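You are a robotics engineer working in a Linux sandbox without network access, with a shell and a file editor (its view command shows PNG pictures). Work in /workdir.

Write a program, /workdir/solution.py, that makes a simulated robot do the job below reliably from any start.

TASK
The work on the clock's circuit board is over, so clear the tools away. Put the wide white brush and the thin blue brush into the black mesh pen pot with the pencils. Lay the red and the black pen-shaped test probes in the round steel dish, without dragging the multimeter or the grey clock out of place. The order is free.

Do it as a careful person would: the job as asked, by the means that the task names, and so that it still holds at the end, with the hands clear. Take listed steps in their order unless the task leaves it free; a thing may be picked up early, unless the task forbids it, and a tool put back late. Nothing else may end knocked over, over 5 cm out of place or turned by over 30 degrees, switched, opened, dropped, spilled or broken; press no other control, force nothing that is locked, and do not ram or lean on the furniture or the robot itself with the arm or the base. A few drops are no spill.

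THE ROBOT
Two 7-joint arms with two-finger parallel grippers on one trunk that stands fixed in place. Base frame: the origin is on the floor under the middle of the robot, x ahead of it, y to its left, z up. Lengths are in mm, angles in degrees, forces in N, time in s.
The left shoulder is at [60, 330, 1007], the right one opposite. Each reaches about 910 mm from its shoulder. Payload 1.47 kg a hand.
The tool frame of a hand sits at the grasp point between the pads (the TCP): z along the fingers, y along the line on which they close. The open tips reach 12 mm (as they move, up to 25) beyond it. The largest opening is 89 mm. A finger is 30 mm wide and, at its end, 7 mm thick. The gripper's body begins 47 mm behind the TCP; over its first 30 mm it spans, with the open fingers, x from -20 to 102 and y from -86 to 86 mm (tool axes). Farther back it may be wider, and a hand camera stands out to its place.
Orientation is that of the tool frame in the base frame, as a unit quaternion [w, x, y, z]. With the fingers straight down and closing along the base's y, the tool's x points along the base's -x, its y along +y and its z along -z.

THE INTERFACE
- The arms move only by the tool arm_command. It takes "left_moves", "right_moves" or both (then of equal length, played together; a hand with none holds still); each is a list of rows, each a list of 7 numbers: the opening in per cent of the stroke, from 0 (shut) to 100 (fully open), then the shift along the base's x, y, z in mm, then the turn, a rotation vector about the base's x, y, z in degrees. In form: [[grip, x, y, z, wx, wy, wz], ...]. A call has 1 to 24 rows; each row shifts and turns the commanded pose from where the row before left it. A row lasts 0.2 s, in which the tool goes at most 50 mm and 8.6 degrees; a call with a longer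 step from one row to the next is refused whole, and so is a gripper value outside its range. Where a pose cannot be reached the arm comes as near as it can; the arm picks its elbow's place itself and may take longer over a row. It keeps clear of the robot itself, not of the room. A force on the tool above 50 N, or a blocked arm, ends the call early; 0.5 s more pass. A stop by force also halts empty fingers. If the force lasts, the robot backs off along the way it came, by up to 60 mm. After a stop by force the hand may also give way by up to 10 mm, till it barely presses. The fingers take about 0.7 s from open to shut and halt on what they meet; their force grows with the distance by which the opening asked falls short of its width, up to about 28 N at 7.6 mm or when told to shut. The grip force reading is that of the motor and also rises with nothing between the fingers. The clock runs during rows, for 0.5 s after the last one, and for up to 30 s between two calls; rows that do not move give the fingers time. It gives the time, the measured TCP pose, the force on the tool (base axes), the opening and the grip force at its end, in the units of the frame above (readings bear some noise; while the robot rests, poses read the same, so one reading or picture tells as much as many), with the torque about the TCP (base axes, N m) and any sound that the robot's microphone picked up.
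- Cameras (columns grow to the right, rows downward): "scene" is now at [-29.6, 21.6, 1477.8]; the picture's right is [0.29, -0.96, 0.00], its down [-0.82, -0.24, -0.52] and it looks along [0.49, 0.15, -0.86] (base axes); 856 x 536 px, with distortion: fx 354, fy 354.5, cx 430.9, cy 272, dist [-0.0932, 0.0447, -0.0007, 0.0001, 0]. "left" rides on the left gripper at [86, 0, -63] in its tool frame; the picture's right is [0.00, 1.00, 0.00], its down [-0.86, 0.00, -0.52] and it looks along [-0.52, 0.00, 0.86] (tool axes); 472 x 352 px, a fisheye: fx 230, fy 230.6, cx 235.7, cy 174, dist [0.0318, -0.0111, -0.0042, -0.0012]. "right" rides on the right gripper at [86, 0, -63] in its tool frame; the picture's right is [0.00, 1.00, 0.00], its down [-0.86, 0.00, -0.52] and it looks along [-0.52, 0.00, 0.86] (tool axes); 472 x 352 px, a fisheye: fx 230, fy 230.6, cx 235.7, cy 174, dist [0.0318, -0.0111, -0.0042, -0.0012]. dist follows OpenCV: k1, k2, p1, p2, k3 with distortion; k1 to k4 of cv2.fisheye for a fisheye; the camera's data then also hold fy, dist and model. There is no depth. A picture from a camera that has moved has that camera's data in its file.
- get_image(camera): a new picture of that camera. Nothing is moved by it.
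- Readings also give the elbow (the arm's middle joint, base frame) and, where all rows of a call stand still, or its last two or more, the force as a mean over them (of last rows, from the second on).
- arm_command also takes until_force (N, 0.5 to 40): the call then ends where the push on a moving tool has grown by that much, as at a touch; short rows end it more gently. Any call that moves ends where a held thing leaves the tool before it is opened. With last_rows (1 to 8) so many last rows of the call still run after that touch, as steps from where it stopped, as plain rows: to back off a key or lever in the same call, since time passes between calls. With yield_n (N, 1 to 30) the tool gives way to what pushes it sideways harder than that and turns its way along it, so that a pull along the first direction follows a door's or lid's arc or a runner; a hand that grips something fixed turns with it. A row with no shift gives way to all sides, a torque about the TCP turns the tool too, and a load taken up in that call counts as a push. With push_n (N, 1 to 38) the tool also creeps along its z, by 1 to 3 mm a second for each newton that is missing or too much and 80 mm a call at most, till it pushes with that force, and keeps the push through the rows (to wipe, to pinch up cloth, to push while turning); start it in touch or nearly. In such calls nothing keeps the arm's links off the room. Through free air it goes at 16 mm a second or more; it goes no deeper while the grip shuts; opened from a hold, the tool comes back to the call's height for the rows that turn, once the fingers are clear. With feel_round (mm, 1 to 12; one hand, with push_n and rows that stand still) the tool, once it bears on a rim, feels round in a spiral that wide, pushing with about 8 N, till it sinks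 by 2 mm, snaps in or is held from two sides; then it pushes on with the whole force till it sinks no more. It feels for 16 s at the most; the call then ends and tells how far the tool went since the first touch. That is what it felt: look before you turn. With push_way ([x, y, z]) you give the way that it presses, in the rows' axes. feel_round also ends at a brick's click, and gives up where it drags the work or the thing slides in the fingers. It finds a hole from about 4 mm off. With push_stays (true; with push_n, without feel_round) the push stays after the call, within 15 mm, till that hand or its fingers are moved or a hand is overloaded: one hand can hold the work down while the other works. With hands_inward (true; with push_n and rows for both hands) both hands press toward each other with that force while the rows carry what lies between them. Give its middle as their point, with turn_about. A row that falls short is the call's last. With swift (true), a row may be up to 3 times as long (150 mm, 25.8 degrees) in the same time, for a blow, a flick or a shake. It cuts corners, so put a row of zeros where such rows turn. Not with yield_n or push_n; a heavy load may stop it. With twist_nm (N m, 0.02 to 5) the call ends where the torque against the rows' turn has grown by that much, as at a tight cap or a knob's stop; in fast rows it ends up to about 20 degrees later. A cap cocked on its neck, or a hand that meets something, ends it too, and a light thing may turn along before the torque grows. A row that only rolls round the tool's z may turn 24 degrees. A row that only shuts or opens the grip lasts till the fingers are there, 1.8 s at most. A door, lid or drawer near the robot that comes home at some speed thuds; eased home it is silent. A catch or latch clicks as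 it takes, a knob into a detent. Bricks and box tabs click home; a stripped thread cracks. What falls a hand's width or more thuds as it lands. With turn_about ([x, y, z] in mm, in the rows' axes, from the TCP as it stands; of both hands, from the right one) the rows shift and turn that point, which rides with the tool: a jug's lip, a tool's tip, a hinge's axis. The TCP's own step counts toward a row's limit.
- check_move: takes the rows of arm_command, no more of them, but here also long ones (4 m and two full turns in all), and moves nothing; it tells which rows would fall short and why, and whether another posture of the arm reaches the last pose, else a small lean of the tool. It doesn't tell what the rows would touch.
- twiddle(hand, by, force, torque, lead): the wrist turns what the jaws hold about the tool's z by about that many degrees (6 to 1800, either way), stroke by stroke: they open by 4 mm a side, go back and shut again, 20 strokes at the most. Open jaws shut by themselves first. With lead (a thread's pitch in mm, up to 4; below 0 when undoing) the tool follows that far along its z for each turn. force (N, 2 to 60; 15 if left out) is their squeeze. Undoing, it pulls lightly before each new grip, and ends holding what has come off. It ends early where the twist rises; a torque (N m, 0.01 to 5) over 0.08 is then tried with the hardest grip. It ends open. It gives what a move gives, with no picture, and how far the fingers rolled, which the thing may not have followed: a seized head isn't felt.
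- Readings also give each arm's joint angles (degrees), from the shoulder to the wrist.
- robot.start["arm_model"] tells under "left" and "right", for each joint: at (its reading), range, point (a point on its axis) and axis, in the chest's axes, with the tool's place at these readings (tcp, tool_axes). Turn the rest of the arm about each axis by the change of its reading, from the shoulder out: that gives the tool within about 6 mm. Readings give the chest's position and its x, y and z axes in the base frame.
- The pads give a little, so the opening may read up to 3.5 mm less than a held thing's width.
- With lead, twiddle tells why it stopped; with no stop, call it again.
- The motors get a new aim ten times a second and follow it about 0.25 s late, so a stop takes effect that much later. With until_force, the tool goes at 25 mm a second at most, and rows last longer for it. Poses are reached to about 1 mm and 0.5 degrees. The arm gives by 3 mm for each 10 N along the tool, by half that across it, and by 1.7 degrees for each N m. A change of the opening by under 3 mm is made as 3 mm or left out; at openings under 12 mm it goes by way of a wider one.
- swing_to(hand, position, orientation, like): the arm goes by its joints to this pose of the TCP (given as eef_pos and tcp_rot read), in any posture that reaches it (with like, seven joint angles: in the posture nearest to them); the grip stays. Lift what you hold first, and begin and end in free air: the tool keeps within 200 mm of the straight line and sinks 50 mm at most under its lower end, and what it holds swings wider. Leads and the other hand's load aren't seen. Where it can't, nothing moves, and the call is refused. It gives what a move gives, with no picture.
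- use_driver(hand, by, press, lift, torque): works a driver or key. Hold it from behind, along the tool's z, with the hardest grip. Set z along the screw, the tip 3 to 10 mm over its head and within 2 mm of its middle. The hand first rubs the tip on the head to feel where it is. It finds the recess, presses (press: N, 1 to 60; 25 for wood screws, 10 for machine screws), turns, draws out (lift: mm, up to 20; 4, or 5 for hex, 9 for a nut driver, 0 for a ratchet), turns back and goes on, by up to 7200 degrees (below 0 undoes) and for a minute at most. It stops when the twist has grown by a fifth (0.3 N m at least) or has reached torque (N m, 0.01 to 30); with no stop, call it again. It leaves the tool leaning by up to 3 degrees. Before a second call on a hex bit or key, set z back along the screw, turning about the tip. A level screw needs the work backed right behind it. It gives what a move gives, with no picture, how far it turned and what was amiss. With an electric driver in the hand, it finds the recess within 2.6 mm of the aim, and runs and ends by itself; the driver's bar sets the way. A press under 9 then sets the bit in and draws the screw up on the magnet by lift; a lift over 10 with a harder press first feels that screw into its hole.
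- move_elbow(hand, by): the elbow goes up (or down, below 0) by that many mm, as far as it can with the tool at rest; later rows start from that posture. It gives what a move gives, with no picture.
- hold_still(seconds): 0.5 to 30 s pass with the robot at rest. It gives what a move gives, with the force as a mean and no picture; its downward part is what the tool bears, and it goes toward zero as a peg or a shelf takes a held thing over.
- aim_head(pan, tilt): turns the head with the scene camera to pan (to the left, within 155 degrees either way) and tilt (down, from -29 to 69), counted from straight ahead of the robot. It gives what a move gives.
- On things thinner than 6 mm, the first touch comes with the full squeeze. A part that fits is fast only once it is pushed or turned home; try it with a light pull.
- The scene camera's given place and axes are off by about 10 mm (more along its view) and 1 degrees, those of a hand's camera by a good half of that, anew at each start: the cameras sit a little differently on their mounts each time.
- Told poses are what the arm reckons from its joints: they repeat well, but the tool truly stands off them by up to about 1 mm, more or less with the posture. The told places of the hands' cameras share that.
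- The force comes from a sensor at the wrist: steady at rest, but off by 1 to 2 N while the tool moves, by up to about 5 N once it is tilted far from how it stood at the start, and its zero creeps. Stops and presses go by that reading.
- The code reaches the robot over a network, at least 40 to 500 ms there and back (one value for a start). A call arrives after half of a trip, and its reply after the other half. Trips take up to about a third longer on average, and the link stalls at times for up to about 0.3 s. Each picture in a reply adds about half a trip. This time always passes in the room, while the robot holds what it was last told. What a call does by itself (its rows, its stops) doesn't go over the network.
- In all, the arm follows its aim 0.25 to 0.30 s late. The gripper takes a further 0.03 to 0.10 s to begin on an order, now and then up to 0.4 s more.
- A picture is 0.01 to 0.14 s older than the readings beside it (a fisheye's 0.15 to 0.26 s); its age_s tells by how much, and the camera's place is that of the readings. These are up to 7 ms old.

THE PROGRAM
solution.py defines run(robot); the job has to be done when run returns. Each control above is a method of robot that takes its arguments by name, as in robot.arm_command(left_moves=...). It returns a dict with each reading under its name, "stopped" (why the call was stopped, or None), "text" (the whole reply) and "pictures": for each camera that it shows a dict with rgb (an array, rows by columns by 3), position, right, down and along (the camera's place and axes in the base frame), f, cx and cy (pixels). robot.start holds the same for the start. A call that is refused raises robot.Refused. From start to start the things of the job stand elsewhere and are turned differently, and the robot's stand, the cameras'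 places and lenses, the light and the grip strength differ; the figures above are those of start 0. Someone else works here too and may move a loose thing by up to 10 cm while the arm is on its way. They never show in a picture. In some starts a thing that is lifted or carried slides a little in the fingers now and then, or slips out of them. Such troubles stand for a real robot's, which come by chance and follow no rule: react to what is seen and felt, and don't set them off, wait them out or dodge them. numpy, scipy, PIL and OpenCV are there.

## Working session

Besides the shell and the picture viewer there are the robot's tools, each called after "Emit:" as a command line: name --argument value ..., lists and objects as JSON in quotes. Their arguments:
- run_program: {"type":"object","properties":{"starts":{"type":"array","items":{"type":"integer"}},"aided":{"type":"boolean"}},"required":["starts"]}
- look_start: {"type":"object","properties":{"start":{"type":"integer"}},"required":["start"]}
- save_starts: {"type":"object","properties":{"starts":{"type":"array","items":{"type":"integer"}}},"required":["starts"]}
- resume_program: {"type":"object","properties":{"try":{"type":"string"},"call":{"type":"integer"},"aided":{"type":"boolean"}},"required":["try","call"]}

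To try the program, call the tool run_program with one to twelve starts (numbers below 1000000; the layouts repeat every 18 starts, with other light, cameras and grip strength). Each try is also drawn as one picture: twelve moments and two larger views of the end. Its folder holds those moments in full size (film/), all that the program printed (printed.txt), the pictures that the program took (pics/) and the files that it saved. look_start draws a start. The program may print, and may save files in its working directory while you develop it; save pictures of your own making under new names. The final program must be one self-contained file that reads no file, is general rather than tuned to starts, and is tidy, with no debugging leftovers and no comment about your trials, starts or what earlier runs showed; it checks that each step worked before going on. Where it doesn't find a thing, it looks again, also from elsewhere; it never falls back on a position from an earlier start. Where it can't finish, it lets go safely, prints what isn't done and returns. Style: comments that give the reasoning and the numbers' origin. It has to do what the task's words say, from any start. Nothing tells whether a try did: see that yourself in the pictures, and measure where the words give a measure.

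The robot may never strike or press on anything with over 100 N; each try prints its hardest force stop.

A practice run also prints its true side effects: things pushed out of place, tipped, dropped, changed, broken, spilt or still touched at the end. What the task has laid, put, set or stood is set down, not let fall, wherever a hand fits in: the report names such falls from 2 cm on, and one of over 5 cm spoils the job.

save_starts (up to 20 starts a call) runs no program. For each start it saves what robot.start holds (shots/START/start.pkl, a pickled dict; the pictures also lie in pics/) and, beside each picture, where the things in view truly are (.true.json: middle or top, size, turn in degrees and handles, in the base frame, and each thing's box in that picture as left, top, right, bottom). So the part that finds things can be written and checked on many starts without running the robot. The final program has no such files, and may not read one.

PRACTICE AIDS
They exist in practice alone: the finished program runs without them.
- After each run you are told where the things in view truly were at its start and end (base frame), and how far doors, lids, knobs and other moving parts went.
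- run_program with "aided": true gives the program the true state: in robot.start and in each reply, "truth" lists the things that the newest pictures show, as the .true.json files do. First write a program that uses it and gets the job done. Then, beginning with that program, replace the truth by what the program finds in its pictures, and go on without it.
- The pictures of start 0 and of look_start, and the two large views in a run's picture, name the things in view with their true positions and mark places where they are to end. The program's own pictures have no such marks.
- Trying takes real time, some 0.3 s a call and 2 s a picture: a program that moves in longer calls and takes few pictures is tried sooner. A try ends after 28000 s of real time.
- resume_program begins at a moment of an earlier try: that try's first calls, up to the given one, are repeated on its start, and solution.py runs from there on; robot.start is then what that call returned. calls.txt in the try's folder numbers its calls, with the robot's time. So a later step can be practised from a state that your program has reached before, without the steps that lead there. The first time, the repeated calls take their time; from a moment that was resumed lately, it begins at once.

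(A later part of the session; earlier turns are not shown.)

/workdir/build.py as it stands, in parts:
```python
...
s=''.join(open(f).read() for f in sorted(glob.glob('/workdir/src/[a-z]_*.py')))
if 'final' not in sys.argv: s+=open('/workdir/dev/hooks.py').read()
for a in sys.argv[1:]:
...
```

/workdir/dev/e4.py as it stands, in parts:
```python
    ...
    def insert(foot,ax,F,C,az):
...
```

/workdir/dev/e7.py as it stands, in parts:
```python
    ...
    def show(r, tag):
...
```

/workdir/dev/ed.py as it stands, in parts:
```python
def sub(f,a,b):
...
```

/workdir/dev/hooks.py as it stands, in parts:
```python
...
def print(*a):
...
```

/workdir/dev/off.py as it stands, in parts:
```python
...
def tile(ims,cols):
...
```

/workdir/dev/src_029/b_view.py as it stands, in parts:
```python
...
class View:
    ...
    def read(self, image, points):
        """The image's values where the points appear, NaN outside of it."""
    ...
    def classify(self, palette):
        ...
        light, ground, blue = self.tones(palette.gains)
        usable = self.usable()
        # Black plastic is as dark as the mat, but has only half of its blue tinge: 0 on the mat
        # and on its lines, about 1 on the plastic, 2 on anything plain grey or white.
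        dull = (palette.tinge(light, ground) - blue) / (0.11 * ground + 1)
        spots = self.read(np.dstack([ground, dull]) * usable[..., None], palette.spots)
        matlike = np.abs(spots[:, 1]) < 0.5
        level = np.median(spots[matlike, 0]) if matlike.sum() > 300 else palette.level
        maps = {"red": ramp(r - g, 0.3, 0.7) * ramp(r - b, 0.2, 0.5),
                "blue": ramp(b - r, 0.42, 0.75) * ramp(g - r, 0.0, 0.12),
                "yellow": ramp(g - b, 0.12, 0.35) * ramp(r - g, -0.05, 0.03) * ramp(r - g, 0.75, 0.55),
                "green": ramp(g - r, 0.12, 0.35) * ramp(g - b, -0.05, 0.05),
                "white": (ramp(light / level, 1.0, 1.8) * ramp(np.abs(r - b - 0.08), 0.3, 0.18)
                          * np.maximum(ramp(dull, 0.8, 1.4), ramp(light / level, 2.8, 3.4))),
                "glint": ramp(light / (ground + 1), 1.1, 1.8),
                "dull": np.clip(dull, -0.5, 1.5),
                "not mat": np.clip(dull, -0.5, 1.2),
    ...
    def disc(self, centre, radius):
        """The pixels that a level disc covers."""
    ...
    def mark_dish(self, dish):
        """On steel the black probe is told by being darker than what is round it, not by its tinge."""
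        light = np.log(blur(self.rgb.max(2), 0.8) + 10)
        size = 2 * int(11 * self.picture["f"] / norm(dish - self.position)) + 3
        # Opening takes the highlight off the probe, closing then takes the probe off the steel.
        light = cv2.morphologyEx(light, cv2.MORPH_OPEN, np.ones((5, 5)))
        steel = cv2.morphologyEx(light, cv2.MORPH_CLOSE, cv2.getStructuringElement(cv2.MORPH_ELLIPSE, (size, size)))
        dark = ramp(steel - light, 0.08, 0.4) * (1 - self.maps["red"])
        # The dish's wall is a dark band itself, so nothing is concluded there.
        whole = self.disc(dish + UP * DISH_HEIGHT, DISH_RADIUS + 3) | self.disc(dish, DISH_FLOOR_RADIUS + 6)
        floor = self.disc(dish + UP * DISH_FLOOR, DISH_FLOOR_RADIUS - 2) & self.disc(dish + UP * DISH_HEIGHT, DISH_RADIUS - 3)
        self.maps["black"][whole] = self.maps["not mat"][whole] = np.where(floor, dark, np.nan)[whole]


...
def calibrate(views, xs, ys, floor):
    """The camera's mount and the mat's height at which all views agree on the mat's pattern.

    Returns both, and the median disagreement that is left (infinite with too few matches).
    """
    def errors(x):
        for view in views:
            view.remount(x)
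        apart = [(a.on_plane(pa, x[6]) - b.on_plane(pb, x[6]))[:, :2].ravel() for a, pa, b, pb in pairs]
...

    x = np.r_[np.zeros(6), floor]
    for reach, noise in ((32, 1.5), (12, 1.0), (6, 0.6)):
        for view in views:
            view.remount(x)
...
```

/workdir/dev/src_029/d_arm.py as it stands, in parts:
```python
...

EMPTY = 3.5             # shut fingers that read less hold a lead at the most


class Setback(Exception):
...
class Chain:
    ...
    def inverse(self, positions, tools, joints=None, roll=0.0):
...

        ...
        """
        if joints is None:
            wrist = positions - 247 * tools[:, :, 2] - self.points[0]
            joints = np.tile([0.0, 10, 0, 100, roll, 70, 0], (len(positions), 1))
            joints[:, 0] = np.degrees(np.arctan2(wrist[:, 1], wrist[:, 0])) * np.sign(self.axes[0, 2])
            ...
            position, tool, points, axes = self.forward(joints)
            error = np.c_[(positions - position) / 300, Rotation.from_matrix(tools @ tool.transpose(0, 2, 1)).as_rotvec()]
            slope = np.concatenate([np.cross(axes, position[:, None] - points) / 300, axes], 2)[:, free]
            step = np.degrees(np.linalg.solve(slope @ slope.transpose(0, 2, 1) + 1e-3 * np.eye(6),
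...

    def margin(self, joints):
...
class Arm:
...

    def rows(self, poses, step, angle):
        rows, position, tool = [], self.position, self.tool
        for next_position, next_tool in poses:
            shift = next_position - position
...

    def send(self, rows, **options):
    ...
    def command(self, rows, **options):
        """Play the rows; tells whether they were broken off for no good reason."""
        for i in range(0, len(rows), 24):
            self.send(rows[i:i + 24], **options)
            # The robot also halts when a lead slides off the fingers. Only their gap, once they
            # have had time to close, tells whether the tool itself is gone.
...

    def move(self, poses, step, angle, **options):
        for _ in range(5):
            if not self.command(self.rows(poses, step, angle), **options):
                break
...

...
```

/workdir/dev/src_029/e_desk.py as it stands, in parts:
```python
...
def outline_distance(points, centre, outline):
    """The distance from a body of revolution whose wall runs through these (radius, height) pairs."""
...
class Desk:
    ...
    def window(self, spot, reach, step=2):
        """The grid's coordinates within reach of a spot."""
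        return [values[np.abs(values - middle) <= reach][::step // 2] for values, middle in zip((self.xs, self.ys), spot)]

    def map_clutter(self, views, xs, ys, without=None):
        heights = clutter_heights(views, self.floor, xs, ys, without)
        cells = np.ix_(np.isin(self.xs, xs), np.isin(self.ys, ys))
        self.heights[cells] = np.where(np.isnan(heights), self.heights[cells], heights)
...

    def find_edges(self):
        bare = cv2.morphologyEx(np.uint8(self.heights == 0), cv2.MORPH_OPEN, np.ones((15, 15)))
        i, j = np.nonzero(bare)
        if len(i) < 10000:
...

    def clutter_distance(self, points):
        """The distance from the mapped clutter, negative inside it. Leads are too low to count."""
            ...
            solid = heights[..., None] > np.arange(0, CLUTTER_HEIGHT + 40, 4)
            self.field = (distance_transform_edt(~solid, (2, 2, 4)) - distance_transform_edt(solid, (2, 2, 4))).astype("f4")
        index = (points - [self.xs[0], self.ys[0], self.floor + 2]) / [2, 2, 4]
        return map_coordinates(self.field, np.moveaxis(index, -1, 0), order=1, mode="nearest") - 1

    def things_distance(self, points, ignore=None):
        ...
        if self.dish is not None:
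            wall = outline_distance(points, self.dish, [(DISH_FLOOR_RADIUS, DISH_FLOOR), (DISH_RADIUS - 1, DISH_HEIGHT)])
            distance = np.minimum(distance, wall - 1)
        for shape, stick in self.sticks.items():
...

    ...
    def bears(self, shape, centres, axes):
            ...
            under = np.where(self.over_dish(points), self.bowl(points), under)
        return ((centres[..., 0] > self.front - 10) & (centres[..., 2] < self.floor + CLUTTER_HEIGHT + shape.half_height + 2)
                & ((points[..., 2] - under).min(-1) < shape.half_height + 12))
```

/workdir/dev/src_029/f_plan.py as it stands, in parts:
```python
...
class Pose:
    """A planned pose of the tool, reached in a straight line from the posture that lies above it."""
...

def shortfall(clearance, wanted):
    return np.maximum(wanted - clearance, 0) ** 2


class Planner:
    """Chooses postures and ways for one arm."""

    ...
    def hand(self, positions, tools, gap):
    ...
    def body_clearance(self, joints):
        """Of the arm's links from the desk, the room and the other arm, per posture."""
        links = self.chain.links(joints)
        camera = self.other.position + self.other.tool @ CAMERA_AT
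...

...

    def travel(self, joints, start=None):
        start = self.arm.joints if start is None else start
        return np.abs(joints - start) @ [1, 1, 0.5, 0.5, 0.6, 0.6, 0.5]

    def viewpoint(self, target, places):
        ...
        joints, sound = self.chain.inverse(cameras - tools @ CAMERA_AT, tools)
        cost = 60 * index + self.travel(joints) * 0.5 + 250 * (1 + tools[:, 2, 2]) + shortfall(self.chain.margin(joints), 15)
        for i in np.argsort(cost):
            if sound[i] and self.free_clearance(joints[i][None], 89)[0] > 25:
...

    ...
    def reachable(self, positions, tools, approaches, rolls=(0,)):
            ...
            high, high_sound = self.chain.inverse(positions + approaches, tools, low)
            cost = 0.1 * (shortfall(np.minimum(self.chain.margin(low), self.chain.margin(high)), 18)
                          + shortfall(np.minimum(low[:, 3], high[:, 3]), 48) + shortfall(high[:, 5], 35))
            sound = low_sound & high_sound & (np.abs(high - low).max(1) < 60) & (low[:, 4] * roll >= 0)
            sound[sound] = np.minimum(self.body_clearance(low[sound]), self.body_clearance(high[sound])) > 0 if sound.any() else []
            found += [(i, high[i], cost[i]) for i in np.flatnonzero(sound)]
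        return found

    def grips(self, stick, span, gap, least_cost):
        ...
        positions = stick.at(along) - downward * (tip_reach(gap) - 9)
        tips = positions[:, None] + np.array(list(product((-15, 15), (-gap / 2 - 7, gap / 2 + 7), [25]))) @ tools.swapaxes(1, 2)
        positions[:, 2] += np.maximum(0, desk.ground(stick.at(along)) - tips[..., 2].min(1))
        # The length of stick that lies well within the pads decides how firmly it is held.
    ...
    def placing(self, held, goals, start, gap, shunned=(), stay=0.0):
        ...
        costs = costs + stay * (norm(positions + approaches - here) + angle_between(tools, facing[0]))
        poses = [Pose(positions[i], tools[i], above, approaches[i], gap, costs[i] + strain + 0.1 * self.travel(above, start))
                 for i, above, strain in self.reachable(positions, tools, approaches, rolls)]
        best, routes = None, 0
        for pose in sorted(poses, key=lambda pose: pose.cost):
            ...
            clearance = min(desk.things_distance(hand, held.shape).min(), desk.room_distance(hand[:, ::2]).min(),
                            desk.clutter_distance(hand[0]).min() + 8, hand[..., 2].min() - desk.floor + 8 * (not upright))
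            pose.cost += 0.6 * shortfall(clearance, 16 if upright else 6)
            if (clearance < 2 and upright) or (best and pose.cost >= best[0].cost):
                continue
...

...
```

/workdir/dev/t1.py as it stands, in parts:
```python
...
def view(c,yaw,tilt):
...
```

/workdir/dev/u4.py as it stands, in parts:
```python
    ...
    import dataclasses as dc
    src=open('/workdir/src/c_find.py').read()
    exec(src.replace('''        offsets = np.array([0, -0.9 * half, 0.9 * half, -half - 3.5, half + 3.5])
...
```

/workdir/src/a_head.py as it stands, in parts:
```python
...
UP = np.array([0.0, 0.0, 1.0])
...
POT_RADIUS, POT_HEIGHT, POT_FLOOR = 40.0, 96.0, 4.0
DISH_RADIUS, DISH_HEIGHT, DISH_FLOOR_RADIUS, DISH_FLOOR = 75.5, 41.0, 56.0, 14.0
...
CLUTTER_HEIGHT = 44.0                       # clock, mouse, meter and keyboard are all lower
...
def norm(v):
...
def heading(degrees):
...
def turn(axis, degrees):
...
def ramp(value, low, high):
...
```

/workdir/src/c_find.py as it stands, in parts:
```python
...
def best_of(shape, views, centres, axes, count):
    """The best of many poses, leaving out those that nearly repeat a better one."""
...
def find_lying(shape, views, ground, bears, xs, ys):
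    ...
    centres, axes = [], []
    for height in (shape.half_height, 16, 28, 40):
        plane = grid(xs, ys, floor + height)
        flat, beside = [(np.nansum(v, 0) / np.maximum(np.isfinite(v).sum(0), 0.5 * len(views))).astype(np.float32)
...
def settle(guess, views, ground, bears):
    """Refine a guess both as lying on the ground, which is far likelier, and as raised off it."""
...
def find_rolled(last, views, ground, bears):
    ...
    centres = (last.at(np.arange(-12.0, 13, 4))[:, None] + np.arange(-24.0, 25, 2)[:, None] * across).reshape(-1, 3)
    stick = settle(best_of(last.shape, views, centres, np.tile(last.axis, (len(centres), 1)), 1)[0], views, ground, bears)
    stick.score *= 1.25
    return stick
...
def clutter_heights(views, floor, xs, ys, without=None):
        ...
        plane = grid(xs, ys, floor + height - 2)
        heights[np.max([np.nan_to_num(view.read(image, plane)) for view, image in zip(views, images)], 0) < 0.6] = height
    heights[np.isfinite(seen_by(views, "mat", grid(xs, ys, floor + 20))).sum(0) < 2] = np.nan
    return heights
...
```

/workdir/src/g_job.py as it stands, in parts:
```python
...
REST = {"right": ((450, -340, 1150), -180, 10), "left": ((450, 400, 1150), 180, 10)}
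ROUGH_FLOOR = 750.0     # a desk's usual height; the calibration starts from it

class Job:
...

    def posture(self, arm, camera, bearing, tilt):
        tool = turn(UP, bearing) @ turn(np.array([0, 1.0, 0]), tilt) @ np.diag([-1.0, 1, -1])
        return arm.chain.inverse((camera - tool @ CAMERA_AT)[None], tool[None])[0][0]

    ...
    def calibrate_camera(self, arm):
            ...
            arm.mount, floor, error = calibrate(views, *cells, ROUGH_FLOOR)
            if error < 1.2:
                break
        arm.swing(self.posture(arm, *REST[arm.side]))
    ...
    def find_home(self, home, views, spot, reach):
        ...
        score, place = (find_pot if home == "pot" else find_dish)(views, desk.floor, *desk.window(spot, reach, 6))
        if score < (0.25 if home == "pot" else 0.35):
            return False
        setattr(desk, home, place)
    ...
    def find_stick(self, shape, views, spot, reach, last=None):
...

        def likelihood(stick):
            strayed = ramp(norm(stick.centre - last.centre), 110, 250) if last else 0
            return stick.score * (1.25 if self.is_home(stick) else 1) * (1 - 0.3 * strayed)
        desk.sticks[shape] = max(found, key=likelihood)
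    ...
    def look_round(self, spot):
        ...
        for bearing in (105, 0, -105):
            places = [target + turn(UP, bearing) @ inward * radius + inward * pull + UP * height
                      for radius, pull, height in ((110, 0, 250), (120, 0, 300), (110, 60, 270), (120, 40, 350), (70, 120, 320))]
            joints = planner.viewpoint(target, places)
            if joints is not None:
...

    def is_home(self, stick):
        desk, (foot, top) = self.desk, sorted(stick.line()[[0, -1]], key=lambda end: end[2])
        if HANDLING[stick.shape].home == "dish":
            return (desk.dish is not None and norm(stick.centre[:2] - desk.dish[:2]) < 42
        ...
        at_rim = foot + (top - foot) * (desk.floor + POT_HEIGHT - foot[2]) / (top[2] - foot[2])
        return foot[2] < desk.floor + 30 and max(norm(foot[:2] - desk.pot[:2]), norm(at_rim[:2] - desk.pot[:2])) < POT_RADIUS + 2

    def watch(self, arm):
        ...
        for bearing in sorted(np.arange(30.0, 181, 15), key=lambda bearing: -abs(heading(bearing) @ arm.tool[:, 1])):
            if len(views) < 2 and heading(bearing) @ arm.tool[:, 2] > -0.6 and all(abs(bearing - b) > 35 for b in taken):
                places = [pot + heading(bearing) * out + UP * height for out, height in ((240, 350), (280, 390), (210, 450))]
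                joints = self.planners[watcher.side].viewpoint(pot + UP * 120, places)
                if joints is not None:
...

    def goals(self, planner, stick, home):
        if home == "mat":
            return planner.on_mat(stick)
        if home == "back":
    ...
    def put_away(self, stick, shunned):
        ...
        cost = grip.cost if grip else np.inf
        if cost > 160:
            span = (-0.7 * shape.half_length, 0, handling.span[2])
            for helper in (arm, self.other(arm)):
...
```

```bash
cd /workdir; cat > /tmp/p4.py <<'EOF'
import sys; sys.path.insert(0,'/workdir/dev')
from ed import *
B,C,D,E,F,G=['src/'+n for n in('b_view.py','c_find.py','d_arm.py','e_desk.py','f_plan.py','g_job.py')]
sub(B,'''        floor = self.disc(dish + UP * DISH_FLOOR, DISH_FLOOR_RADIUS - 2) & self.disc(dish + UP * DISH_HEIGHT, DISH_RADIUS - 3)
''','''        floor = (self.disc(dish + UP * DISH_FLOOR, DISH_FLOOR_RADIUS - 2)
                 & self.disc(dish + UP * DISH_HEIGHT, DISH_RADIUS - 3))
''')
sub(B,'''        maps = {"red": ramp(r - g, 0.3, 0.7)''','''        # Each ramp runs from about what the mat shows to about what the things of that colour show.
        maps = {"red": ramp(r - g, 0.3, 0.7)''')
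sub(B,'''    x = np.r_[np.zeros(6), floor]
''','''    x = np.r_[np.zeros(6), floor]
    # Each round starts from a better fit, so it searches less far and trusts its matches more.
''')
sub(C,'''    stick = settle(best_of(last.shape, views, centres, np.tile(last.axis, (len(centres), 1)), 1)[0], views, ground, bears)
''','''    guess = best_of(last.shape, views, centres, np.tile(last.axis, (len(centres), 1)), 1)[0]
    stick = settle(guess, views, ground, bears)
''')
sub(C,'''        heights[np.max([np.nan_to_num(view.read(image, plane)) for view, image in zip(views, images)], 0) < 0.6] = height
''','''        bare = np.max([np.nan_to_num(view.read(image, plane)) for view, image in zip(views, images)], 0)
        heights[bare < 0.6] = height
''')
sub(C,'''    for height in (shape.half_height, 16, 28, 40):
''','''    # A ridge filter of the main part's size is run over planes from the ground to the clutter's top.
    for height in (shape.half_height, 16, 28, 40):
''')
sub(D,'''            error = np.c_[(positions - position) / 300, Rotation.from_matrix(tools @ tool.transpose(0, 2, 1)).as_rotvec()]
''','''            # Damped least squares, in which 300 mm weigh as much as one radian.
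            rotation = Rotation.from_matrix(tools @ tool.transpose(0, 2, 1)).as_rotvec()
            error = np.c_[(positions - position) / 300, rotation]
''')
sub(D,'''            wrist = positions - 247 * tools[:, :, 2] - self.points[0]
''','''            wrist = positions - 247 * tools[:, :, 2] - self.points[0]       # 247 mm behind the TCP
''')
sub(D,'''        for i in range(0, len(rows), 24):
            self.send(rows[i:i + 24], **options)
''','''        for i in range(0, len(rows), ROWS_PER_CALL):
            self.send(rows[i:i + ROWS_PER_CALL], **options)
''')
sub(D,'''EMPTY = 3.5             # shut fingers that read less hold a lead at the most
''','''EMPTY = 3.5             # shut fingers that read less hold a lead at the most
ROWS_PER_CALL = 24
''')
sub(D,'''    def rows(self, poses, step, angle):
''','''    def rows(self, poses, step, angle):
        """The rows that lead through the poses, none longer than the step or the angle."""
''')
sub(D,'''    def move(self, poses, step, angle, **options):
''','''    def move(self, poses, step, angle, **options):
        """Go through the poses, and take the way up again after a needless halt."""
''')
sub(E,'''        return [values[np.abs(values - middle) <= reach][::step // 2] for values, middle in zip((self.xs, self.ys), spot)]
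''','''        return [values[np.abs(values - middle) <= reach][::step // 2]
                for values, middle in zip((self.xs, self.ys), spot)]
''')
sub(E,'''            self.field = (distance_transform_edt(~solid, (2, 2, 4)) - distance_transform_edt(solid, (2, 2, 4))).astype("f4")
''','''            outside, inside = [distance_transform_edt(part, (2, 2, 4)) for part in (~solid, solid)]
            self.field = (outside - inside).astype(np.float32)
''')
sub(E,'''            wall = outline_distance(points, self.dish, [(DISH_FLOOR_RADIUS, DISH_FLOOR), (DISH_RADIUS - 1, DISH_HEIGHT)])
''','''            outline = [(DISH_FLOOR_RADIUS, DISH_FLOOR), (DISH_RADIUS - 1, DISH_HEIGHT)]
            wall = outline_distance(points, self.dish, outline)
''')
sub(E,'''        return ((centres[..., 0] > self.front - 10) & (centres[..., 2] < self.floor + CLUTTER_HEIGHT + shape.half_height + 2)
''','''        return ((centres[..., 0] > self.front - 10)
                & (centres[..., 2] < self.floor + CLUTTER_HEIGHT + shape.half_height + 2)
''')
sub(E,'''    def map_clutter(self, views, xs, ys, without=None):
''','''    def map_clutter(self, views, xs, ys, without=None):
        """Renew the maps of heights and leads in a window; what the views do not show stays as it was."""
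''')
sub(E,'''    def find_edges(self):
''','''    def find_edges(self):
        """The mat's edges, from patches of bare mat at least 30 mm wide."""
''')
sub(F,'''        cost = 60 * index + self.travel(joints) * 0.5 + 250 * (1 + tools[:, 2, 2]) + shortfall(self.chain.margin(joints), 15)
''','''        cost = (60 * index + self.travel(joints) * 0.5 + 250 * (1 + tools[:, 2, 2])
                + shortfall(self.chain.margin(joints), 15))
''')
sub(F,'''            sound[sound] = np.minimum(self.body_clearance(low[sound]), self.body_clearance(high[sound])) > 0 if sound.any() else []
''','''            if sound.any():
                sound[sound] = np.minimum(self.body_clearance(low[sound]), self.body_clearance(high[sound])) > 0
''')
sub(F,'''            cost = 0.1 * (shortfall(np.minimum(self.chain.margin(low)''','''            # Near a joint's limit, a straight elbow or a straight wrist, the arm follows rows badly.
            cost = 0.1 * (shortfall(np.minimum(self.chain.margin(low)''')
sub(F,'''        tips = positions[:, None] + np.array(list(product((-15, 15), (-gap / 2 - 7, gap / 2 + 7), [25]))) @ tools.swapaxes(1, 2)
''','''        corners = np.array(list(product((-15, 15), (-gap / 2 - 7, gap / 2 + 7), [25])))     # of the finger tips
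        tips = positions[:, None] + corners @ tools.swapaxes(1, 2)
''')
sub(F,'''        poses = [Pose(positions[i], tools[i], above, approaches[i], gap, costs[i] + strain + 0.1 * self.travel(above, start))
''','''        poses = [Pose(positions[i], tools[i], above, approaches[i], gap,
                      costs[i] + strain + 0.1 * self.travel(above, start))
''')
sub(F,'''                            desk.clutter_distance(hand[0]).min() + 8, hand[..., 2].min() - desk.floor + 8 * (not upright))
''','''                            desk.clutter_distance(hand[0]).min() + 8,
                            hand[..., 2].min() - desk.floor + 8 * (not upright))
''')
sub(F,'''def shortfall(clearance, wanted):
''','''def shortfall(clearance, wanted):
    """The cost of having less than is wanted.

    Costs only rank the choices: about 10 is a slight drawback, and about 100 a risk of touching.
    """
''')
sub(F,'''        """Of the arm's links from the desk, the room and the other arm, per posture."""
''','''        """Of the arm's links (55 mm in radius) from the desk, the room and the other arm, per posture."""
''')
sub(F,'''    def travel(self, joints, start=None):
''','''    def travel(self, joints, start=None):
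        """How far the joints have to go; those at the shoulder sweep the most room and count most."""
''')
sub(G,'''            places = [target + turn(UP, bearing) @ inward * radius + inward * pull + UP * height
                      for radius, pull, height in ((110, 0, 250), (120, 0, 300), (110, 60, 270), (120, 40, 350), (70, 120, 320))]
''','''            places = [target + turn(UP, bearing) @ inward * radius + inward * pull + UP * height
                      for radius, pull, height in CLOSE_VIEWS]
''')
sub(G,'''ROUGH_FLOOR = 750.0''','''# Camera places for a close look, the best first: (radius round the spot, shift toward the shoulder,
# height), and for watching the pot from the side: (distance, height).
CLOSE_VIEWS = ((110, 0, 250), (120, 0, 300), (110, 60, 270), (120, 40, 350), (70, 120, 320))
SIDE_VIEWS = ((240, 350), (280, 390), (210, 450))
ROUGH_FLOOR = 750.0''')
sub(G,'''        return foot[2] < desk.floor + 30 and max(norm(foot[:2] - desk.pot[:2]), norm(at_rim[:2] - desk.pot[:2])) < POT_RADIUS + 2
''','''        return foot[2] < desk.floor + 30 and norm(np.array([foot, at_rim])[:, :2] - desk.pot[:2]).max() < POT_RADIUS + 2
''')
sub(G,'''    def is_home(self, stick):
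''','''    def is_home(self, stick):
        """A probe lies well inside the dish; a brush stands low in the pot and comes out through its rim."""
''')
sub(G,'''            if len(views) < 2 and heading(bearing) @ arm.tool[:, 2] > -0.6 and all(abs(bearing - b) > 35 for b in taken):
                places = [pot + heading(bearing) * out + UP * height for out, height in ((240, 350), (280, 390), (210, 450))]
''','''            hidden = heading(bearing) @ arm.tool[:, 2] <= -0.6      # behind the hand that holds the brush
            if len(views) < 2 and not hidden and all(abs(bearing - other) > 35 for other in taken):
                places = [pot + heading(bearing) * out + UP * height for out, height in SIDE_VIEWS]
''')
sub(G,'''    def posture(self, arm, camera, bearing, tilt):
''','''    def posture(self, arm, camera, bearing, tilt):
        """The joints that bring the camera to a place, with the hand so turned and tilted from straight down."""
''')
sub(G,'''            if error < 1.2:
''','''            if error < 1.2:     # about one pixel on the mat
''')
sub(G,'''        if score < (0.25 if home == "pot" else 0.35):
''','''        if score < (0.25 if home == "pot" else 0.35):       # half of what a clear view gives
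''')
sub(G,'''        def likelihood(stick):
''','''        def likelihood(stick):
            """A thing is moved by 10 cm at the most, so a find farther off counts less."""
''')
sub(G,'''    def goals(self, planner, stick, home):
''','''    def goals(self, planner, stick, home):
        """Places in the pot, in the dish, on the mat, or back where the stick was taken from."""
''')
sub(G,'''        if cost > 160:
''','''        if cost > 160:      # a second handling has its own risks, so it has to be clearly better
''')
EOF
python /tmp/p4.py; awk 'length>120{print FILENAME":"FNR": "$0}' src/*.py; python build.py; cat > /tmp/unused.py <<'EOF'
import ast,re,glob
s=''.join(open(f).read() for f in sorted(glob.glob('/workdir/src/[a-z]_*.py')))
t=ast.parse(s)
names=[n.name for n in ast.walk(t) if isinstance(n,(ast.FunctionDef,ast.ClassDef))]+[x.id for n in t.body if isinstance(n,ast.Assign) for tg in n.targets for x in ast.walk(tg) if isinstance(x,ast.Name)]+[a.asname or a.name for n in t.body if isinstance(n,(ast.Import,ast.ImportFrom)) for a in n.names]
print([n for n in names if len(re.findall(r'\b'+n+r'\b',s))<2])
for f in ast.walk(t):
    if isinstance(f,ast.FunctionDef):
        st={x.id for x in ast.walk(f) if isinstance(x,ast.Name) and isinstance(x.ctx,ast.Store)}|{a.arg for a in f.args.args}; ld={x.id for x in ast.walk(f) if isinstance(x,ast.Name) and isinstance(x.ctx,ast.Load)}
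        if st-ld-{'_','self'}: print(f.name,st-ld)
EOF
python /tmp/unused.py
```

```text
1821 lines
[]
```

Emit:
run_program --starts '[100,101,102,103,104,105,106,107,108,109,110,111]'

```text
start 100: the program crashed; ended at 5 s after 4 calls; force stops 0; side effects: none; picture: runs/031_start100/film.png
truly, at the start (base frame, mm): flat brush middle [629.0, 156.0, 774.0], turned 171.0 degrees; pen pot middle [582.0, -79.0, 802.0], turned -132.0 degrees; fine brush middle [490.0, -42.0, 756.0], turned -91.0 degrees; test probe middle [607.0, 321.0, 759.0], turned -88.0 degrees; steel parts dish middle [580.0, 510.0, 774.0], turned -90.0 degrees; test probe middle [730.0, 588.0, 759.0], turned 104.0 degrees; multimeter middle [513.0, 358.0, 769.0], turned 89.0 degrees; alarm clock middle [655.0, 246.0, 772.0], turned -95.0 degrees; test lead plug middle [551.0, 367.0, 791.0], turned 89.0 degrees; range dial middle [517.0, 359.0, 786.0], turned to 135.0 degrees (shut 0.0, open 270.0); test lead plug middle [565.0, 367.0, 791.0], turned 89.0 degrees; short pencil middle [587.0, -67.0, 823.0], turned -132.0 degrees; short pencil middle [577.0, -91.0, 823.0], turned -132.0 degrees; test lead middle [536.0, 362.0, 744.0]; phone charger middle [547.0, 739.0, 818.0], turned -90.0 degrees; phone middle [573.0, 649.0, 758.0], turned -70.0 degrees
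truly, at the end (base frame, mm): flat brush middle [629.0, 156.0, 774.0], turned 171.0 degrees; pen pot middle [582.0, -79.0, 802.0], turned -132.0 degrees; fine brush middle [490.0, -42.0, 756.0], turned -91.0 degrees; test probe middle [607.0, 321.0, 759.0], turned -88.0 degrees; steel parts dish middle [580.0, 510.0, 774.0], turned -90.0 degrees; test probe middle [730.0, 588.0, 759.0], turned 104.0 degrees; multimeter middle [513.0, 358.0, 769.0], turned 89.0 degrees; alarm clock middle [655.0, 246.0, 772.0], turned -95.0 degrees; short pencil middle [577.0, -91.0, 823.0], turned -132.0 degrees; short pencil middle [587.0, -67.0, 823.0], turned -132.0 degrees; menu mouse button middle [635.0, 44.0, 775.0], slid to -0.0 (shut 0.0, open 1.0); scroll wheel middle [631.0, 60.0, 777.0], turned to -0.0 degrees (shut 0.0, open 360.0); computer mouse middle [597.0, 61.0, 773.0], turned -91.0 degrees; main mouse button middle [636.0, 76.0, 775.0], slid to -0.0 (shut 0.0, open 1.0); keypad enter key middle [718.0, 37.0, 782.0], slid to -0.0 (shut 0.0, open 4.0); keypad period key middle [709.0, 56.0, 782.0], slid to -0.0 (shut 0.0, open 4.0)
truly, parts that move: range dial turns from 0 (shut) to 270 (open) degrees: 135 at the start, 135 to 135 on the way, 135 at the end; menu mouse button slides from 0 (shut) to 1 (open) mm: -0 at the start, -0 to -0 on the way, -0 at the end; main mouse button slides from 0 (shut) to 1 (open) mm: -0 at the start, -0 to -0 on the way, -0 at the end; keypad enter key slides from 0 (shut) to 4 (open) mm: -0 at the start, -0 to -0 on the way, -0 at the end; keypad period key slides from 0 (shut) to 4 (open) mm: -0 at the start, -0 to -0 on the way, -0 at the end; keypad three key slides from 0 (shut) to 4 (open) mm: -0 at the start, -0 to -0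 on the way, -0 at the end; scroll wheel turns from 0 (shut) to 360 (open) degrees: -0 at the start, -0 to -0 on the way, -0 at the end
Traceback (most recent call last):
  File "solution.py", line 1818, in run
    try: _run(_R(robot))
         ~~~~^^^^^^^^^^^
  File "solution.py", line 1734, in run
    job.attempt(job.work)
    ~~~~~~~~~~~^^^^^^^^^^
  File "solution.py", line 1702, in attempt
    return step(*arguments)
  File "solution.py", line 1723, in work
    self.survey()
    ~~~~~~~~~~~^^
  File "solution.py", line 1755, in g
    try: r = f(self, *a, **k)
             ~^^^^^^^^^^^^^^^
  File "solution.py", line 1322, in survey
    views[side], floors[side] = self.calibrate_camera(arm)
                                ~~~~~~~~~~~~~~~~~~~~~^^^^^
  File "solution.py", line 1307, in calibrate_camera
    views.append(arm.look())
                 ~~~~~~~~^^
  File "solution.py", line 1758, in g
    m = fmt(self, r, *a, **k)
  File "solution.py", line 1776, in _look
    new = [t for t in T if t not in _S.setdefault('seen', [])]; _S['seen'] += new
                                                                ~~^^^^^^^^
KeyError: 'seen'

start 101: the program crashed; ended at 4 s after 4 calls; force stops 0; side effects: none; picture: runs/031_start101/film.png
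truly, at the start (base frame, mm): flat brush middle [679.0, 106.0, 774.0], turned 171.0 degrees; pen pot middle [656.0, -258.0, 802.0], turned 115.0 degrees; fine brush middle [559.0, -131.0, 756.0], turned -20.0 degrees; test probe middle [657.0, 271.0, 759.0], turned -88.0 degrees; steel parts dish middle [630.0, 460.0, 774.0], turned -90.0 degrees; test probe middle [703.0, 350.0, 758.0], turned -90.0 degrees; multimeter middle [540.0, 284.0, 768.0], turned 158.0 degrees; alarm clock middle [705.0, 196.0, 772.0], turned -95.0 degrees; computer mouse middle [647.0, 11.0, 773.0], turned -91.0 degrees; short pencil middle [647.0, -249.0, 823.0], turned 115.0 degrees; menu mouse button middle [685.0, -6.0, 775.0], slid to -0.0 (shut 0.0, open 1.0); main mouse button middle [686.0, 26.0, 775.0], slid to -0.0 (shut 0.0, open 1.0); short pencil middle [665.0, -267.0, 823.0], turned 115.0 degrees; range dial middle [542.0, 289.0, 785.0], turned to 135.0 degrees (shut 0.0, open 270.0)
truly, at the end (base frame, mm): flat brush middle [679.0, 106.0, 774.0], turned 171.0 degrees; pen pot middle [656.0, -258.0, 802.0], turned 115.0 degrees; fine brush middle [559.0, -131.0, 756.0], turned -20.0 degrees; test probe middle [657.0, 271.0, 759.0], turned -88.0 degrees; steel parts dish middle [630.0, 460.0, 774.0], turned -90.0 degrees; test probe middle [703.0, 350.0, 758.0], turned -90.0 degrees; multimeter middle [540.0, 284.0, 768.0], turned 158.0 degrees; alarm clock middle [705.0, 196.0, 772.0], turned -95.0 degrees; short pencil middle [647.0, -249.0, 823.0], turned 115.0 degrees; short pencil middle [665.0, -267.0, 823.0], turned 115.0 degrees; computer mouse middle [647.0, 11.0, 773.0], turned -91.0 degrees; menu mouse button middle [685.0, -6.0, 775.0], slid to -0.0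 (shut 0.0, open 1.0); main mouse button middle [686.0, 26.0, 775.0], slid to -0.0 (shut 0.0, open 1.0); keypad enter key middle [768.0, -13.0, 782.0], slid to -0.0 (shut 0.0, open 4.0); keypad period key middle [759.0, 6.0, 782.0], slid to -0.0 (shut 0.0, open 4.0); keypad zero key middle [760.0, 35.0, 782.0], slid to -0.0 (shut 0.0, open 4.0)
truly, parts that move: menu mouse button slides from 0 (shut) to 1 (open) mm: -0 at the start, -0 to -0 on the way, -0 at the end; main mouse button slides from 0 (shut) to 1 (open) mm: -0 at the start, -0 to -0 on the way, -0 at the end; range dial turns from 0 (shut) to 270 (open) degrees: 135 at the start, 135 to 135 on the way, 135 at the end; keypad enter key slides from 0 (shut) to 4 (open) mm: -0 at the start, -0 to -0 on the way, -0 at the end; keypad zero key slides from 0 (shut) to 4 (open) mm: -0 at the start, -0 to -0 on the way, -0 at the end; keypad plus key slides from 0 (shut) to 4 (open) mm: -0 at the start, -0 to -0 on the way, -0 at the end; keypad period key slides from 0 (shut) to 4 (open) mm: -0 at the start, -0 to -0 on the way, -0 at the end
Traceback (most recent call last):
  File "solution.py", line 1818, in run
    try: _run(_R(robot))
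         ~~~~^^^^^^^^^^^
  File "solution.py", line 1734, in run
    job.attempt(job.work)
    ~~~~~~~~~~~^^^^^^^^^^
  File "solution.py", line 1702, in attempt
    return step(*arguments)
  File "solution.py", line 1723, in work
    self.survey()
    ~~~~~~~~~~~^^
  File "solution.py", line 1755, in g
    try: r = f(self, *a, **k)
             ~^^^^^^^^^^^^^^^
  File "solution.py", line 1322, in survey
    views[side], floors[side] = self.calibrate_camera(arm)
                                ~~~~~~~~~~~~~~~~~~~~~^^^^^
  File "solution.py", line 1307, in calibrate_camera
    views.append(arm.look())
                 ~~~~~~~~^^
  File "solution.py", line 1758, in g
    m = fmt(self, r, *a, **k)
  File "solution.py", line 1776, in _look
    new = [t for t in T if t not in _S.setdefault('seen', [])]; _S['seen'] += new
                                                                ~~^^^^^^^^
KeyError: 'seen'

start 102: the program crashed; ended at 4 s after 4 calls; force stops 0; side effects: none; picture: runs/031_start102/film.png
truly, at the start (base frame, mm): flat brush middle [629.0, 106.0, 774.0], turned 171.0 degrees; pen pot middle [529.0, -192.0, 802.0], turned 15.0 degrees; fine brush middle [574.0, -112.0, 756.0], turned 180.0 degrees; test probe middle [607.0, 271.0, 759.0], turned -88.0 degrees; steel parts dish middle [580.0, 460.0, 774.0], turned -90.0 degrees; test probe middle [767.0, 501.0, 759.0], turned 53.0 degrees; multimeter middle [512.0, 270.0, 766.0], turned -20.0 degrees; alarm clock middle [655.0, 196.0, 772.0], turned -95.0 degrees; short pencil middle [540.0, -185.0, 823.0], turned 15.0 degrees; short pencil middle [518.0, -199.0, 823.0], turned 15.0 degrees; menu mouse button middle [635.0, -6.0, 775.0], slid to -0.0 (shut 0.0, open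 1.0); computer mouse middle [597.0, 11.0, 773.0], turned -91.0 degrees; main mouse button middle [636.0, 26.0, 775.0], slid to -0.0 (shut 0.0, open 1.0); test lead plug middle [507.0, 231.0, 787.0], turned -20.0 degrees; range dial middle [511.0, 266.0, 783.0], turned to 135.0 degrees (shut 0.0, open 270.0); test lead plug middle [503.0, 218.0, 787.0], turned -20.0 degrees
truly, at the end (base frame, mm): flat brush middle [629.0, 106.0, 774.0], turned 171.0 degrees; pen pot middle [529.0, -192.0, 802.0], turned 15.0 degrees; fine brush middle [574.0, -112.0, 756.0], turned 180.0 degrees; test probe middle [607.0, 271.0, 759.0], turned -88.0 degrees; steel parts dish middle [580.0, 460.0, 774.0], turned -90.0 degrees; test probe middle [767.0, 501.0, 759.0], turned 53.0 degrees; multimeter middle [512.0, 270.0, 766.0], turned -20.0 degrees; alarm clock middle [655.0, 196.0, 772.0], turned -95.0 degrees; short pencil middle [540.0, -185.0, 823.0], turned 15.0 degrees; short pencil middle [518.0, -199.0, 823.0], turned 15.0 degrees; menu mouse button middle [635.0, -6.0, 775.0], slid to -0.0 (shut 0.0, open 1.0); scroll wheel middle [631.0, 10.0, 777.0], turned to -0.0 degrees (shut 0.0, open 360.0); computer mouse middle [597.0, 11.0, 773.0], turned -91.0 degrees; main mouse button middle [636.0, 26.0, 775.0], slid to -0.0 (shut 0.0, open 1.0); keypad enter key middle [718.0, -13.0, 782.0], slid to -0.0 (shut 0.0, open 4.0); keypad period key middle [709.0, 6.0, 782.0], slid to -0.0 (shut 0.0, open 4.0)
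truly, parts that move: menu mouse button slides from 0 (shut) to 1 (open) mm: -0 at the start, -0 to -0 on the way, -0 at the end; main mouse button slides from 0 (shut) to 1 (open) mm: -0 at the start, -0 to -0 on the way, -0 at the end; range dial turns from 0 (shut) to 270 (open) degrees: 135 at the start, 135 to 135 on the way, 135 at the end; keypad enter key slides from 0 (shut) to 4 (open) mm: -0 at the start, -0 to -0 on the way, -0 at the end; keypad period key slides from 0 (shut) to 4 (open) mm: -0 at the start, -0 to -0 on the way, -0 at the end; keypad three key slides from 0 (shut) to 4 (open) mm: -0 at the start, -0 to -0 on the way, -0 at the end; scroll wheel turns from 0 (shut) to 360 (open) degrees: -0 at the start, -0 to -0 on the way, -0 at the end
Traceback (most recent call last):
  File "solution.py", line 1818, in run
    try: _run(_R(robot))
         ~~~~^^^^^^^^^^^
  File "solution.py", line 1734, in run
    job.attempt(job.work)
    ~~~~~~~~~~~^^^^^^^^^^
  File "solution.py", line 1702, in attempt
    return step(*arguments)
  File "solution.py", line 1723, in work
    self.survey()
    ~~~~~~~~~~~^^
  File "solution.py", line 1755, in g
    try: r = f(self, *a, **k)
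             ~^^^^^^^^^^^^^^^
  File "solution.py", line 1322, in survey
    views[side], floors[side] = self.calibrate_camera(arm)
                                ~~~~~~~~~~~~~~~~~~~~~^^^^^
  File "solution.py", line 1307, in calibrate_camera
    views.append(arm.look())
                 ~~~~~~~~^^
  File "solution.py", line 1758, in g
    m = fmt(self, r, *a, **k)
  File "solution.py", line 1776, in _look
    new = [t for t in T if t not in _S.setdefault('seen', [])]; _S['seen'] += new
                                                                ~~^^^^^^^^
KeyError: 'seen'

start 103: the program crashed; ended at 5 s after 4 calls; force stops 0; side effects: none; picture: runs/031_start103/film.png
truly, at the start (base frame, mm): flat brush middle [679.0, 156.0, 774.0], turned 171.0 degrees; pen pot middle [675.0, -200.0, 802.0], turned -165.0 degrees; fine brush middle [718.0, -73.0, 756.0], turned 25.0 degrees; test probe middle [657.0, 321.0, 759.0], turned -88.0 degrees; steel parts dish middle [630.0, 510.0, 774.0], turned -90.0 degrees; test probe middle [706.0, 400.0, 759.0], turned -90.0 degrees; multimeter middle [540.0, 336.0, 766.0], turned -3.0 degrees; alarm clock middle [705.0, 246.0, 772.0], turned -95.0 degrees; test lead plug middle [546.0, 284.0, 787.0], turned -3.0 degrees; test lead plug middle [546.0, 298.0, 787.0], turned -3.0 degrees; range dial middle [540.0, 332.0, 783.0], turned to 135.0 degrees (shut 0.0, open 270.0); short pencil middle [664.0, -207.0, 823.0], turned -165.0 degrees; computer mouse middle [647.0, 61.0, 773.0], turned -91.0 degrees; short pencil middle [686.0, -193.0, 823.0], turned -165.0 degrees; menu mouse button middle [685.0, 44.0, 775.0], slid to -0.0 (shut 0.0, open 1.0); main mouse button middle [686.0, 76.0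, 775.0], slid to -0.0 (shut 0.0, open 1.0)
truly, at the end (base frame, mm): flat brush middle [679.0, 156.0, 774.0], turned 171.0 degrees; pen pot middle [675.0, -200.0, 802.0], turned -165.0 degrees; fine brush middle [718.0, -73.0, 756.0], turned 25.0 degrees; test probe middle [657.0, 321.0, 759.0], turned -88.0 degrees; steel parts dish middle [630.0, 510.0, 774.0], turned -90.0 degrees; test probe middle [706.0, 400.0, 759.0], turned -90.0 degrees; multimeter middle [540.0, 336.0, 766.0], turned -3.0 degrees; alarm clock middle [705.0, 246.0, 772.0], turned -95.0 degrees; short pencil middle [664.0, -207.0, 823.0], turned -165.0 degrees; short pencil middle [686.0, -193.0, 823.0], turned -165.0 degrees; menu mouse button middle [685.0, 44.0, 775.0], slid to -0.0 (shut 0.0, open 1.0); computer mouse middle [647.0, 61.0, 773.0], turned -91.0 degrees; scroll wheel middle [681.0, 60.0, 777.0], turned to -0.0 degrees (shut 0.0, open 360.0); main mouse button middle [686.0, 76.0, 775.0], slid to -0.0 (shut 0.0, open 1.0); keypad enter key middle [768.0, 37.0, 782.0], slid to -0.0 (shut 0.0, open 4.0); keypad period key middle [759.0, 56.0, 782.0], slid to -0.0 (shut 0.0, open 4.0)
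truly, parts that move: range dial turns from 0 (shut) to 270 (open) degrees: 135 at the start, 135 to 135 on the way, 135 at the end; menu mouse button slides from 0 (shut) to 1 (open) mm: -0 at the start, -0 to -0 on the way, -0 at the end; main mouse button slides from 0 (shut) to 1 (open) mm: -0 at the start, -0 to -0 on the way, -0 at the end; keypad enter key slides from 0 (shut) to 4 (open) mm: -0 at the start, -0 to -0 on the way, -0 at the end; keypad period key slides from 0 (shut) to 4 (open) mm: -0 at the start, -0 to -0 on the way, -0 at the end; keypad three key slides from 0 (shut) to 4 (open) mm: -0 at the start, -0 to -0 on the way, -0 at the end; scroll wheel turns from 0 (shut) to 360 (open) degrees: -0 at the start, -0 to -0 on the way, -0 at the end
Traceback (most recent call last):
  File "solution.py", line 1818, in run
    try: _run(_R(robot))
         ~~~~^^^^^^^^^^^
  File "solution.py", line 1734, in run
    job.attempt(job.work)
    ~~~~~~~~~~~^^^^^^^^^^
  File "solution.py", line 1702, in attempt
    return step(*arguments)
  File "solution.py", line 1723, in work
    self.survey()
    ~~~~~~~~~~~^^
  File "solution.py", line 1755, in g
    try: r = f(self, *a, **k)
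             ~^^^^^^^^^^^^^^^
  File "solution.py", line 1322, in survey
    views[side], floors[side] = self.calibrate_camera(arm)
                                ~~~~~~~~~~~~~~~~~~~~~^^^^^
  File "solution.py", line 1307, in calibrate_camera
    views.append(arm.look())
                 ~~~~~~~~^^
  File "solution.py", line 1758, in g
    m = fmt(self, r, *a, **k)
  File "solution.py", line 1776, in _look
    new = [t for t in T if t not in _S.setdefault('seen', [])]; _S['seen'] += new
                                                                ~~^^^^^^^^
KeyError: 'seen'

start 104: the program crashed; ended at 4 s after 4 calls; force stops 0; side effects: none; picture: runs/031_start104/film.png
truly, at the start (base frame, mm): flat brush middle [579.0, 156.0, 774.0], turned 171.0 degrees; pen pot middle [623.0, -95.0, 802.0], turned 140.0 degrees; fine brush middle [455.0, -115.0, 756.0], turned 79.0 degrees; test probe middle [557.0, 321.0, 759.0], turned -88.0 degrees; steel parts dish middle [530.0, 510.0, 774.0], turned -90.0 degrees; test probe middle [717.0, 597.0, 758.0], turned 95.0 degrees; multimeter middle [467.0, 276.0, 766.0], turned 15.0 degrees; alarm clock middle [605.0, 246.0, 772.0], turned -95.0 degrees; short pencil middle [611.0, -91.0, 823.0], turned 140.0 degrees; short pencil middle [635.0, -100.0, 823.0], turned 140.0 degrees; computer mouse middle [547.0, 61.0, 773.0], turned -91.0 degrees; menu mouse button middle [585.0, 44.0, 775.0], slid to -0.0 (shut 0.0, open 1.0); main mouse button middle [586.0, 76.0, 775.0], slid to -0.0 (shut 0.0, open 1.0); range dial middle [468.0, 272.0, 783.0], turned to 135.0 degrees (shut 0.0, open 270.0); test lead plug middle [485.0, 241.0, 787.0], turned 15.0 degrees; keypad period key middle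 [659.0, 56.0, 782.0], slid to -0.0 (shut 0.0, open 4.0)
truly, at the end (base frame, mm): flat brush middle [579.0, 156.0, 774.0], turned 171.0 degrees; pen pot middle [623.0, -95.0, 802.0], turned 140.0 degrees; fine brush middle [455.0, -115.0, 756.0], turned 79.0 degrees; test probe middle [557.0, 321.0, 759.0], turned -88.0 degrees; steel parts dish middle [530.0, 510.0, 774.0], turned -90.0 degrees; test probe middle [717.0, 597.0, 758.0], turned 95.0 degrees; multimeter middle [467.0, 276.0, 766.0], turned 15.0 degrees; alarm clock middle [605.0, 246.0, 772.0], turned -95.0 degrees; short pencil middle [611.0, -91.0, 823.0], turned 140.0 degrees; short pencil middle [635.0, -100.0, 823.0], turned 140.0 degrees; menu mouse button middle [585.0, 44.0, 775.0], slid to -0.0 (shut 0.0, open 1.0); scroll wheel middle [581.0, 60.0, 777.0], turned to -0.0 degrees (shut 0.0, open 360.0); keypad enter key middle [668.0, 37.0, 782.0], slid to -0.0 (shut 0.0, open 4.0); computer mouse middle [547.0, 61.0, 773.0], turned -91.0 degrees; keypad period key middle [659.0, 56.0, 782.0], slid to -0.0 (shut 0.0, open 4.0); main mouse button middle [586.0, 76.0, 775.0], slid to -0.0 (shut 0.0, open 1.0)
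truly, parts that move: menu mouse button slides from 0 (shut) to 1 (open) mm: -0 at the start, -0 to -0 on the way, -0 at the end; main mouse button slides from 0 (shut) to 1 (open) mm: -0 at the start, -0 to -0 on the way, -0 at the end; range dial turns from 0 (shut) to 270 (open) degrees: 135 at the start, 135 to 135 on the way, 135 at the end; keypad period key slides from 0 (shut) to 4 (open) mm: -0 at the start, -0 to -0 on the way, -0 at the end; keypad enter key slides from 0 (shut) to 4 (open) mm: -0 at the start, -0 to -0 on the way, -0 at the end; keypad three key slides from 0 (shut) to 4 (open) mm: -0 at the start, -0 to -0 on the way, -0 at the end; scroll wheel turns from 0 (shut) to 360 (open) degrees: -0 at the start, -0 to -0 on the way, -0 at the end
Traceback (most recent call last):
  File "solution.py", line 1818, in run
    try: _run(_R(robot))
         ~~~~^^^^^^^^^^^
  File "solution.py", line 1734, in run
    job.attempt(job.work)
    ~~~~~~~~~~~^^^^^^^^^^
  File "solution.py", line 1702, in attempt
    return step(*arguments)
  File "solution.py", line 1723, in work
    self.survey()
    ~~~~~~~~~~~^^
  File "solution.py", line 1755, in g
    try: r = f(self, *a, **k)
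             ~^^^^^^^^^^^^^^^
  File "solution.py", line 1322, in survey
    views[side], floors[side] = self.calibrate_camera(arm)
                                ~~~~~~~~~~~~~~~~~~~~~^^^^^
  File "solution.py", line 1307, in calibrate_camera
    views.append(arm.look())
                 ~~~~~~~~^^
  File "solution.py", line 1758, in g
    m = fmt(self, r, *a, **k)
  File "solution.py", line 1776, in _look
    new = [t for t in T if t not in _S.setdefault('seen', [])]; _S['seen'] += new
                                                                ~~^^^^^^^^
KeyError: 'seen'

start 105: the program crashed; ended at 4 s after 4 calls; force stops 0; side effects: none; picture: runs/031_start105/film.png
truly, at the start (base frame, mm): flat brush middle [579.0, 106.0, 774.0], turned 171.0 degrees; pen pot middle [486.0, -175.0, 802.0], turned -73.0 degrees; fine brush middle [538.0, -77.0, 756.0], turned 178.0 degrees; test probe middle [557.0, 271.0, 759.0], turned -88.0 degrees; steel parts dish middle [530.0, 460.0, 774.0], turned -90.0 degrees; test probe middle [735.0, 510.0, 758.0], turned -61.0 degrees; multimeter middle [434.0, 269.0, 766.0], turned 178.0 degrees; alarm clock middle [605.0, 196.0, 772.0], turned -95.0 degrees; short pencil middle [478.0, -165.0, 823.0], turned -73.0 degrees; short pencil middle [494.0, -185.0, 823.0], turned -73.0 degrees; test lead plug middle [428.0, 321.0, 787.0], turned 178.0 degrees; test lead plug middle [427.0, 307.0, 787.0], turned 178.0 degrees; range dial middle [434.0, 273.0, 783.0], turned to 135.0 degrees (shut 0.0, open 270.0); computer mouse middle [547.0, 11.0, 773.0], turned -91.0 degrees; menu mouse button middle [585.0, -6.0, 775.0], slid to -0.0 (shut 0.0, open 1.0); main mouse button middle [586.0, 26.0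, 775.0], slid to -0.0 (shut 0.0, open 1.0)
truly, at the end (base frame, mm): flat brush middle [579.0, 106.0, 774.0], turned 171.0 degrees; pen pot middle [486.0, -175.0, 802.0], turned -73.0 degrees; fine brush middle [538.0, -77.0, 756.0], turned 178.0 degrees; test probe middle [557.0, 271.0, 759.0], turned -88.0 degrees; steel parts dish middle [530.0, 460.0, 774.0], turned -90.0 degrees; test probe middle [735.0, 510.0, 758.0], turned -61.0 degrees; multimeter middle [434.0, 269.0, 766.0], turned 178.0 degrees; alarm clock middle [605.0, 196.0, 772.0], turned -95.0 degrees; short pencil middle [478.0, -165.0, 823.0], turned -73.0 degrees; short pencil middle [494.0, -185.0, 823.0], turned -73.0 degrees; menu mouse button middle [585.0, -6.0, 775.0], slid to -0.0 (shut 0.0, open 1.0); scroll wheel middle [581.0, 10.0, 777.0], turned to -0.0 degrees (shut 0.0, open 360.0); keypad enter key middle [668.0, -13.0, 782.0], slid to -0.0 (shut 0.0, open 4.0); computer mouse middle [547.0, 11.0, 773.0], turned -91.0 degrees; main mouse button middle [586.0, 26.0, 775.0], slid to -0.0 (shut 0.0, open 1.0); keypad period key middle [659.0, 6.0, 782.0], slid to -0.0 (shut 0.0, open 4.0)
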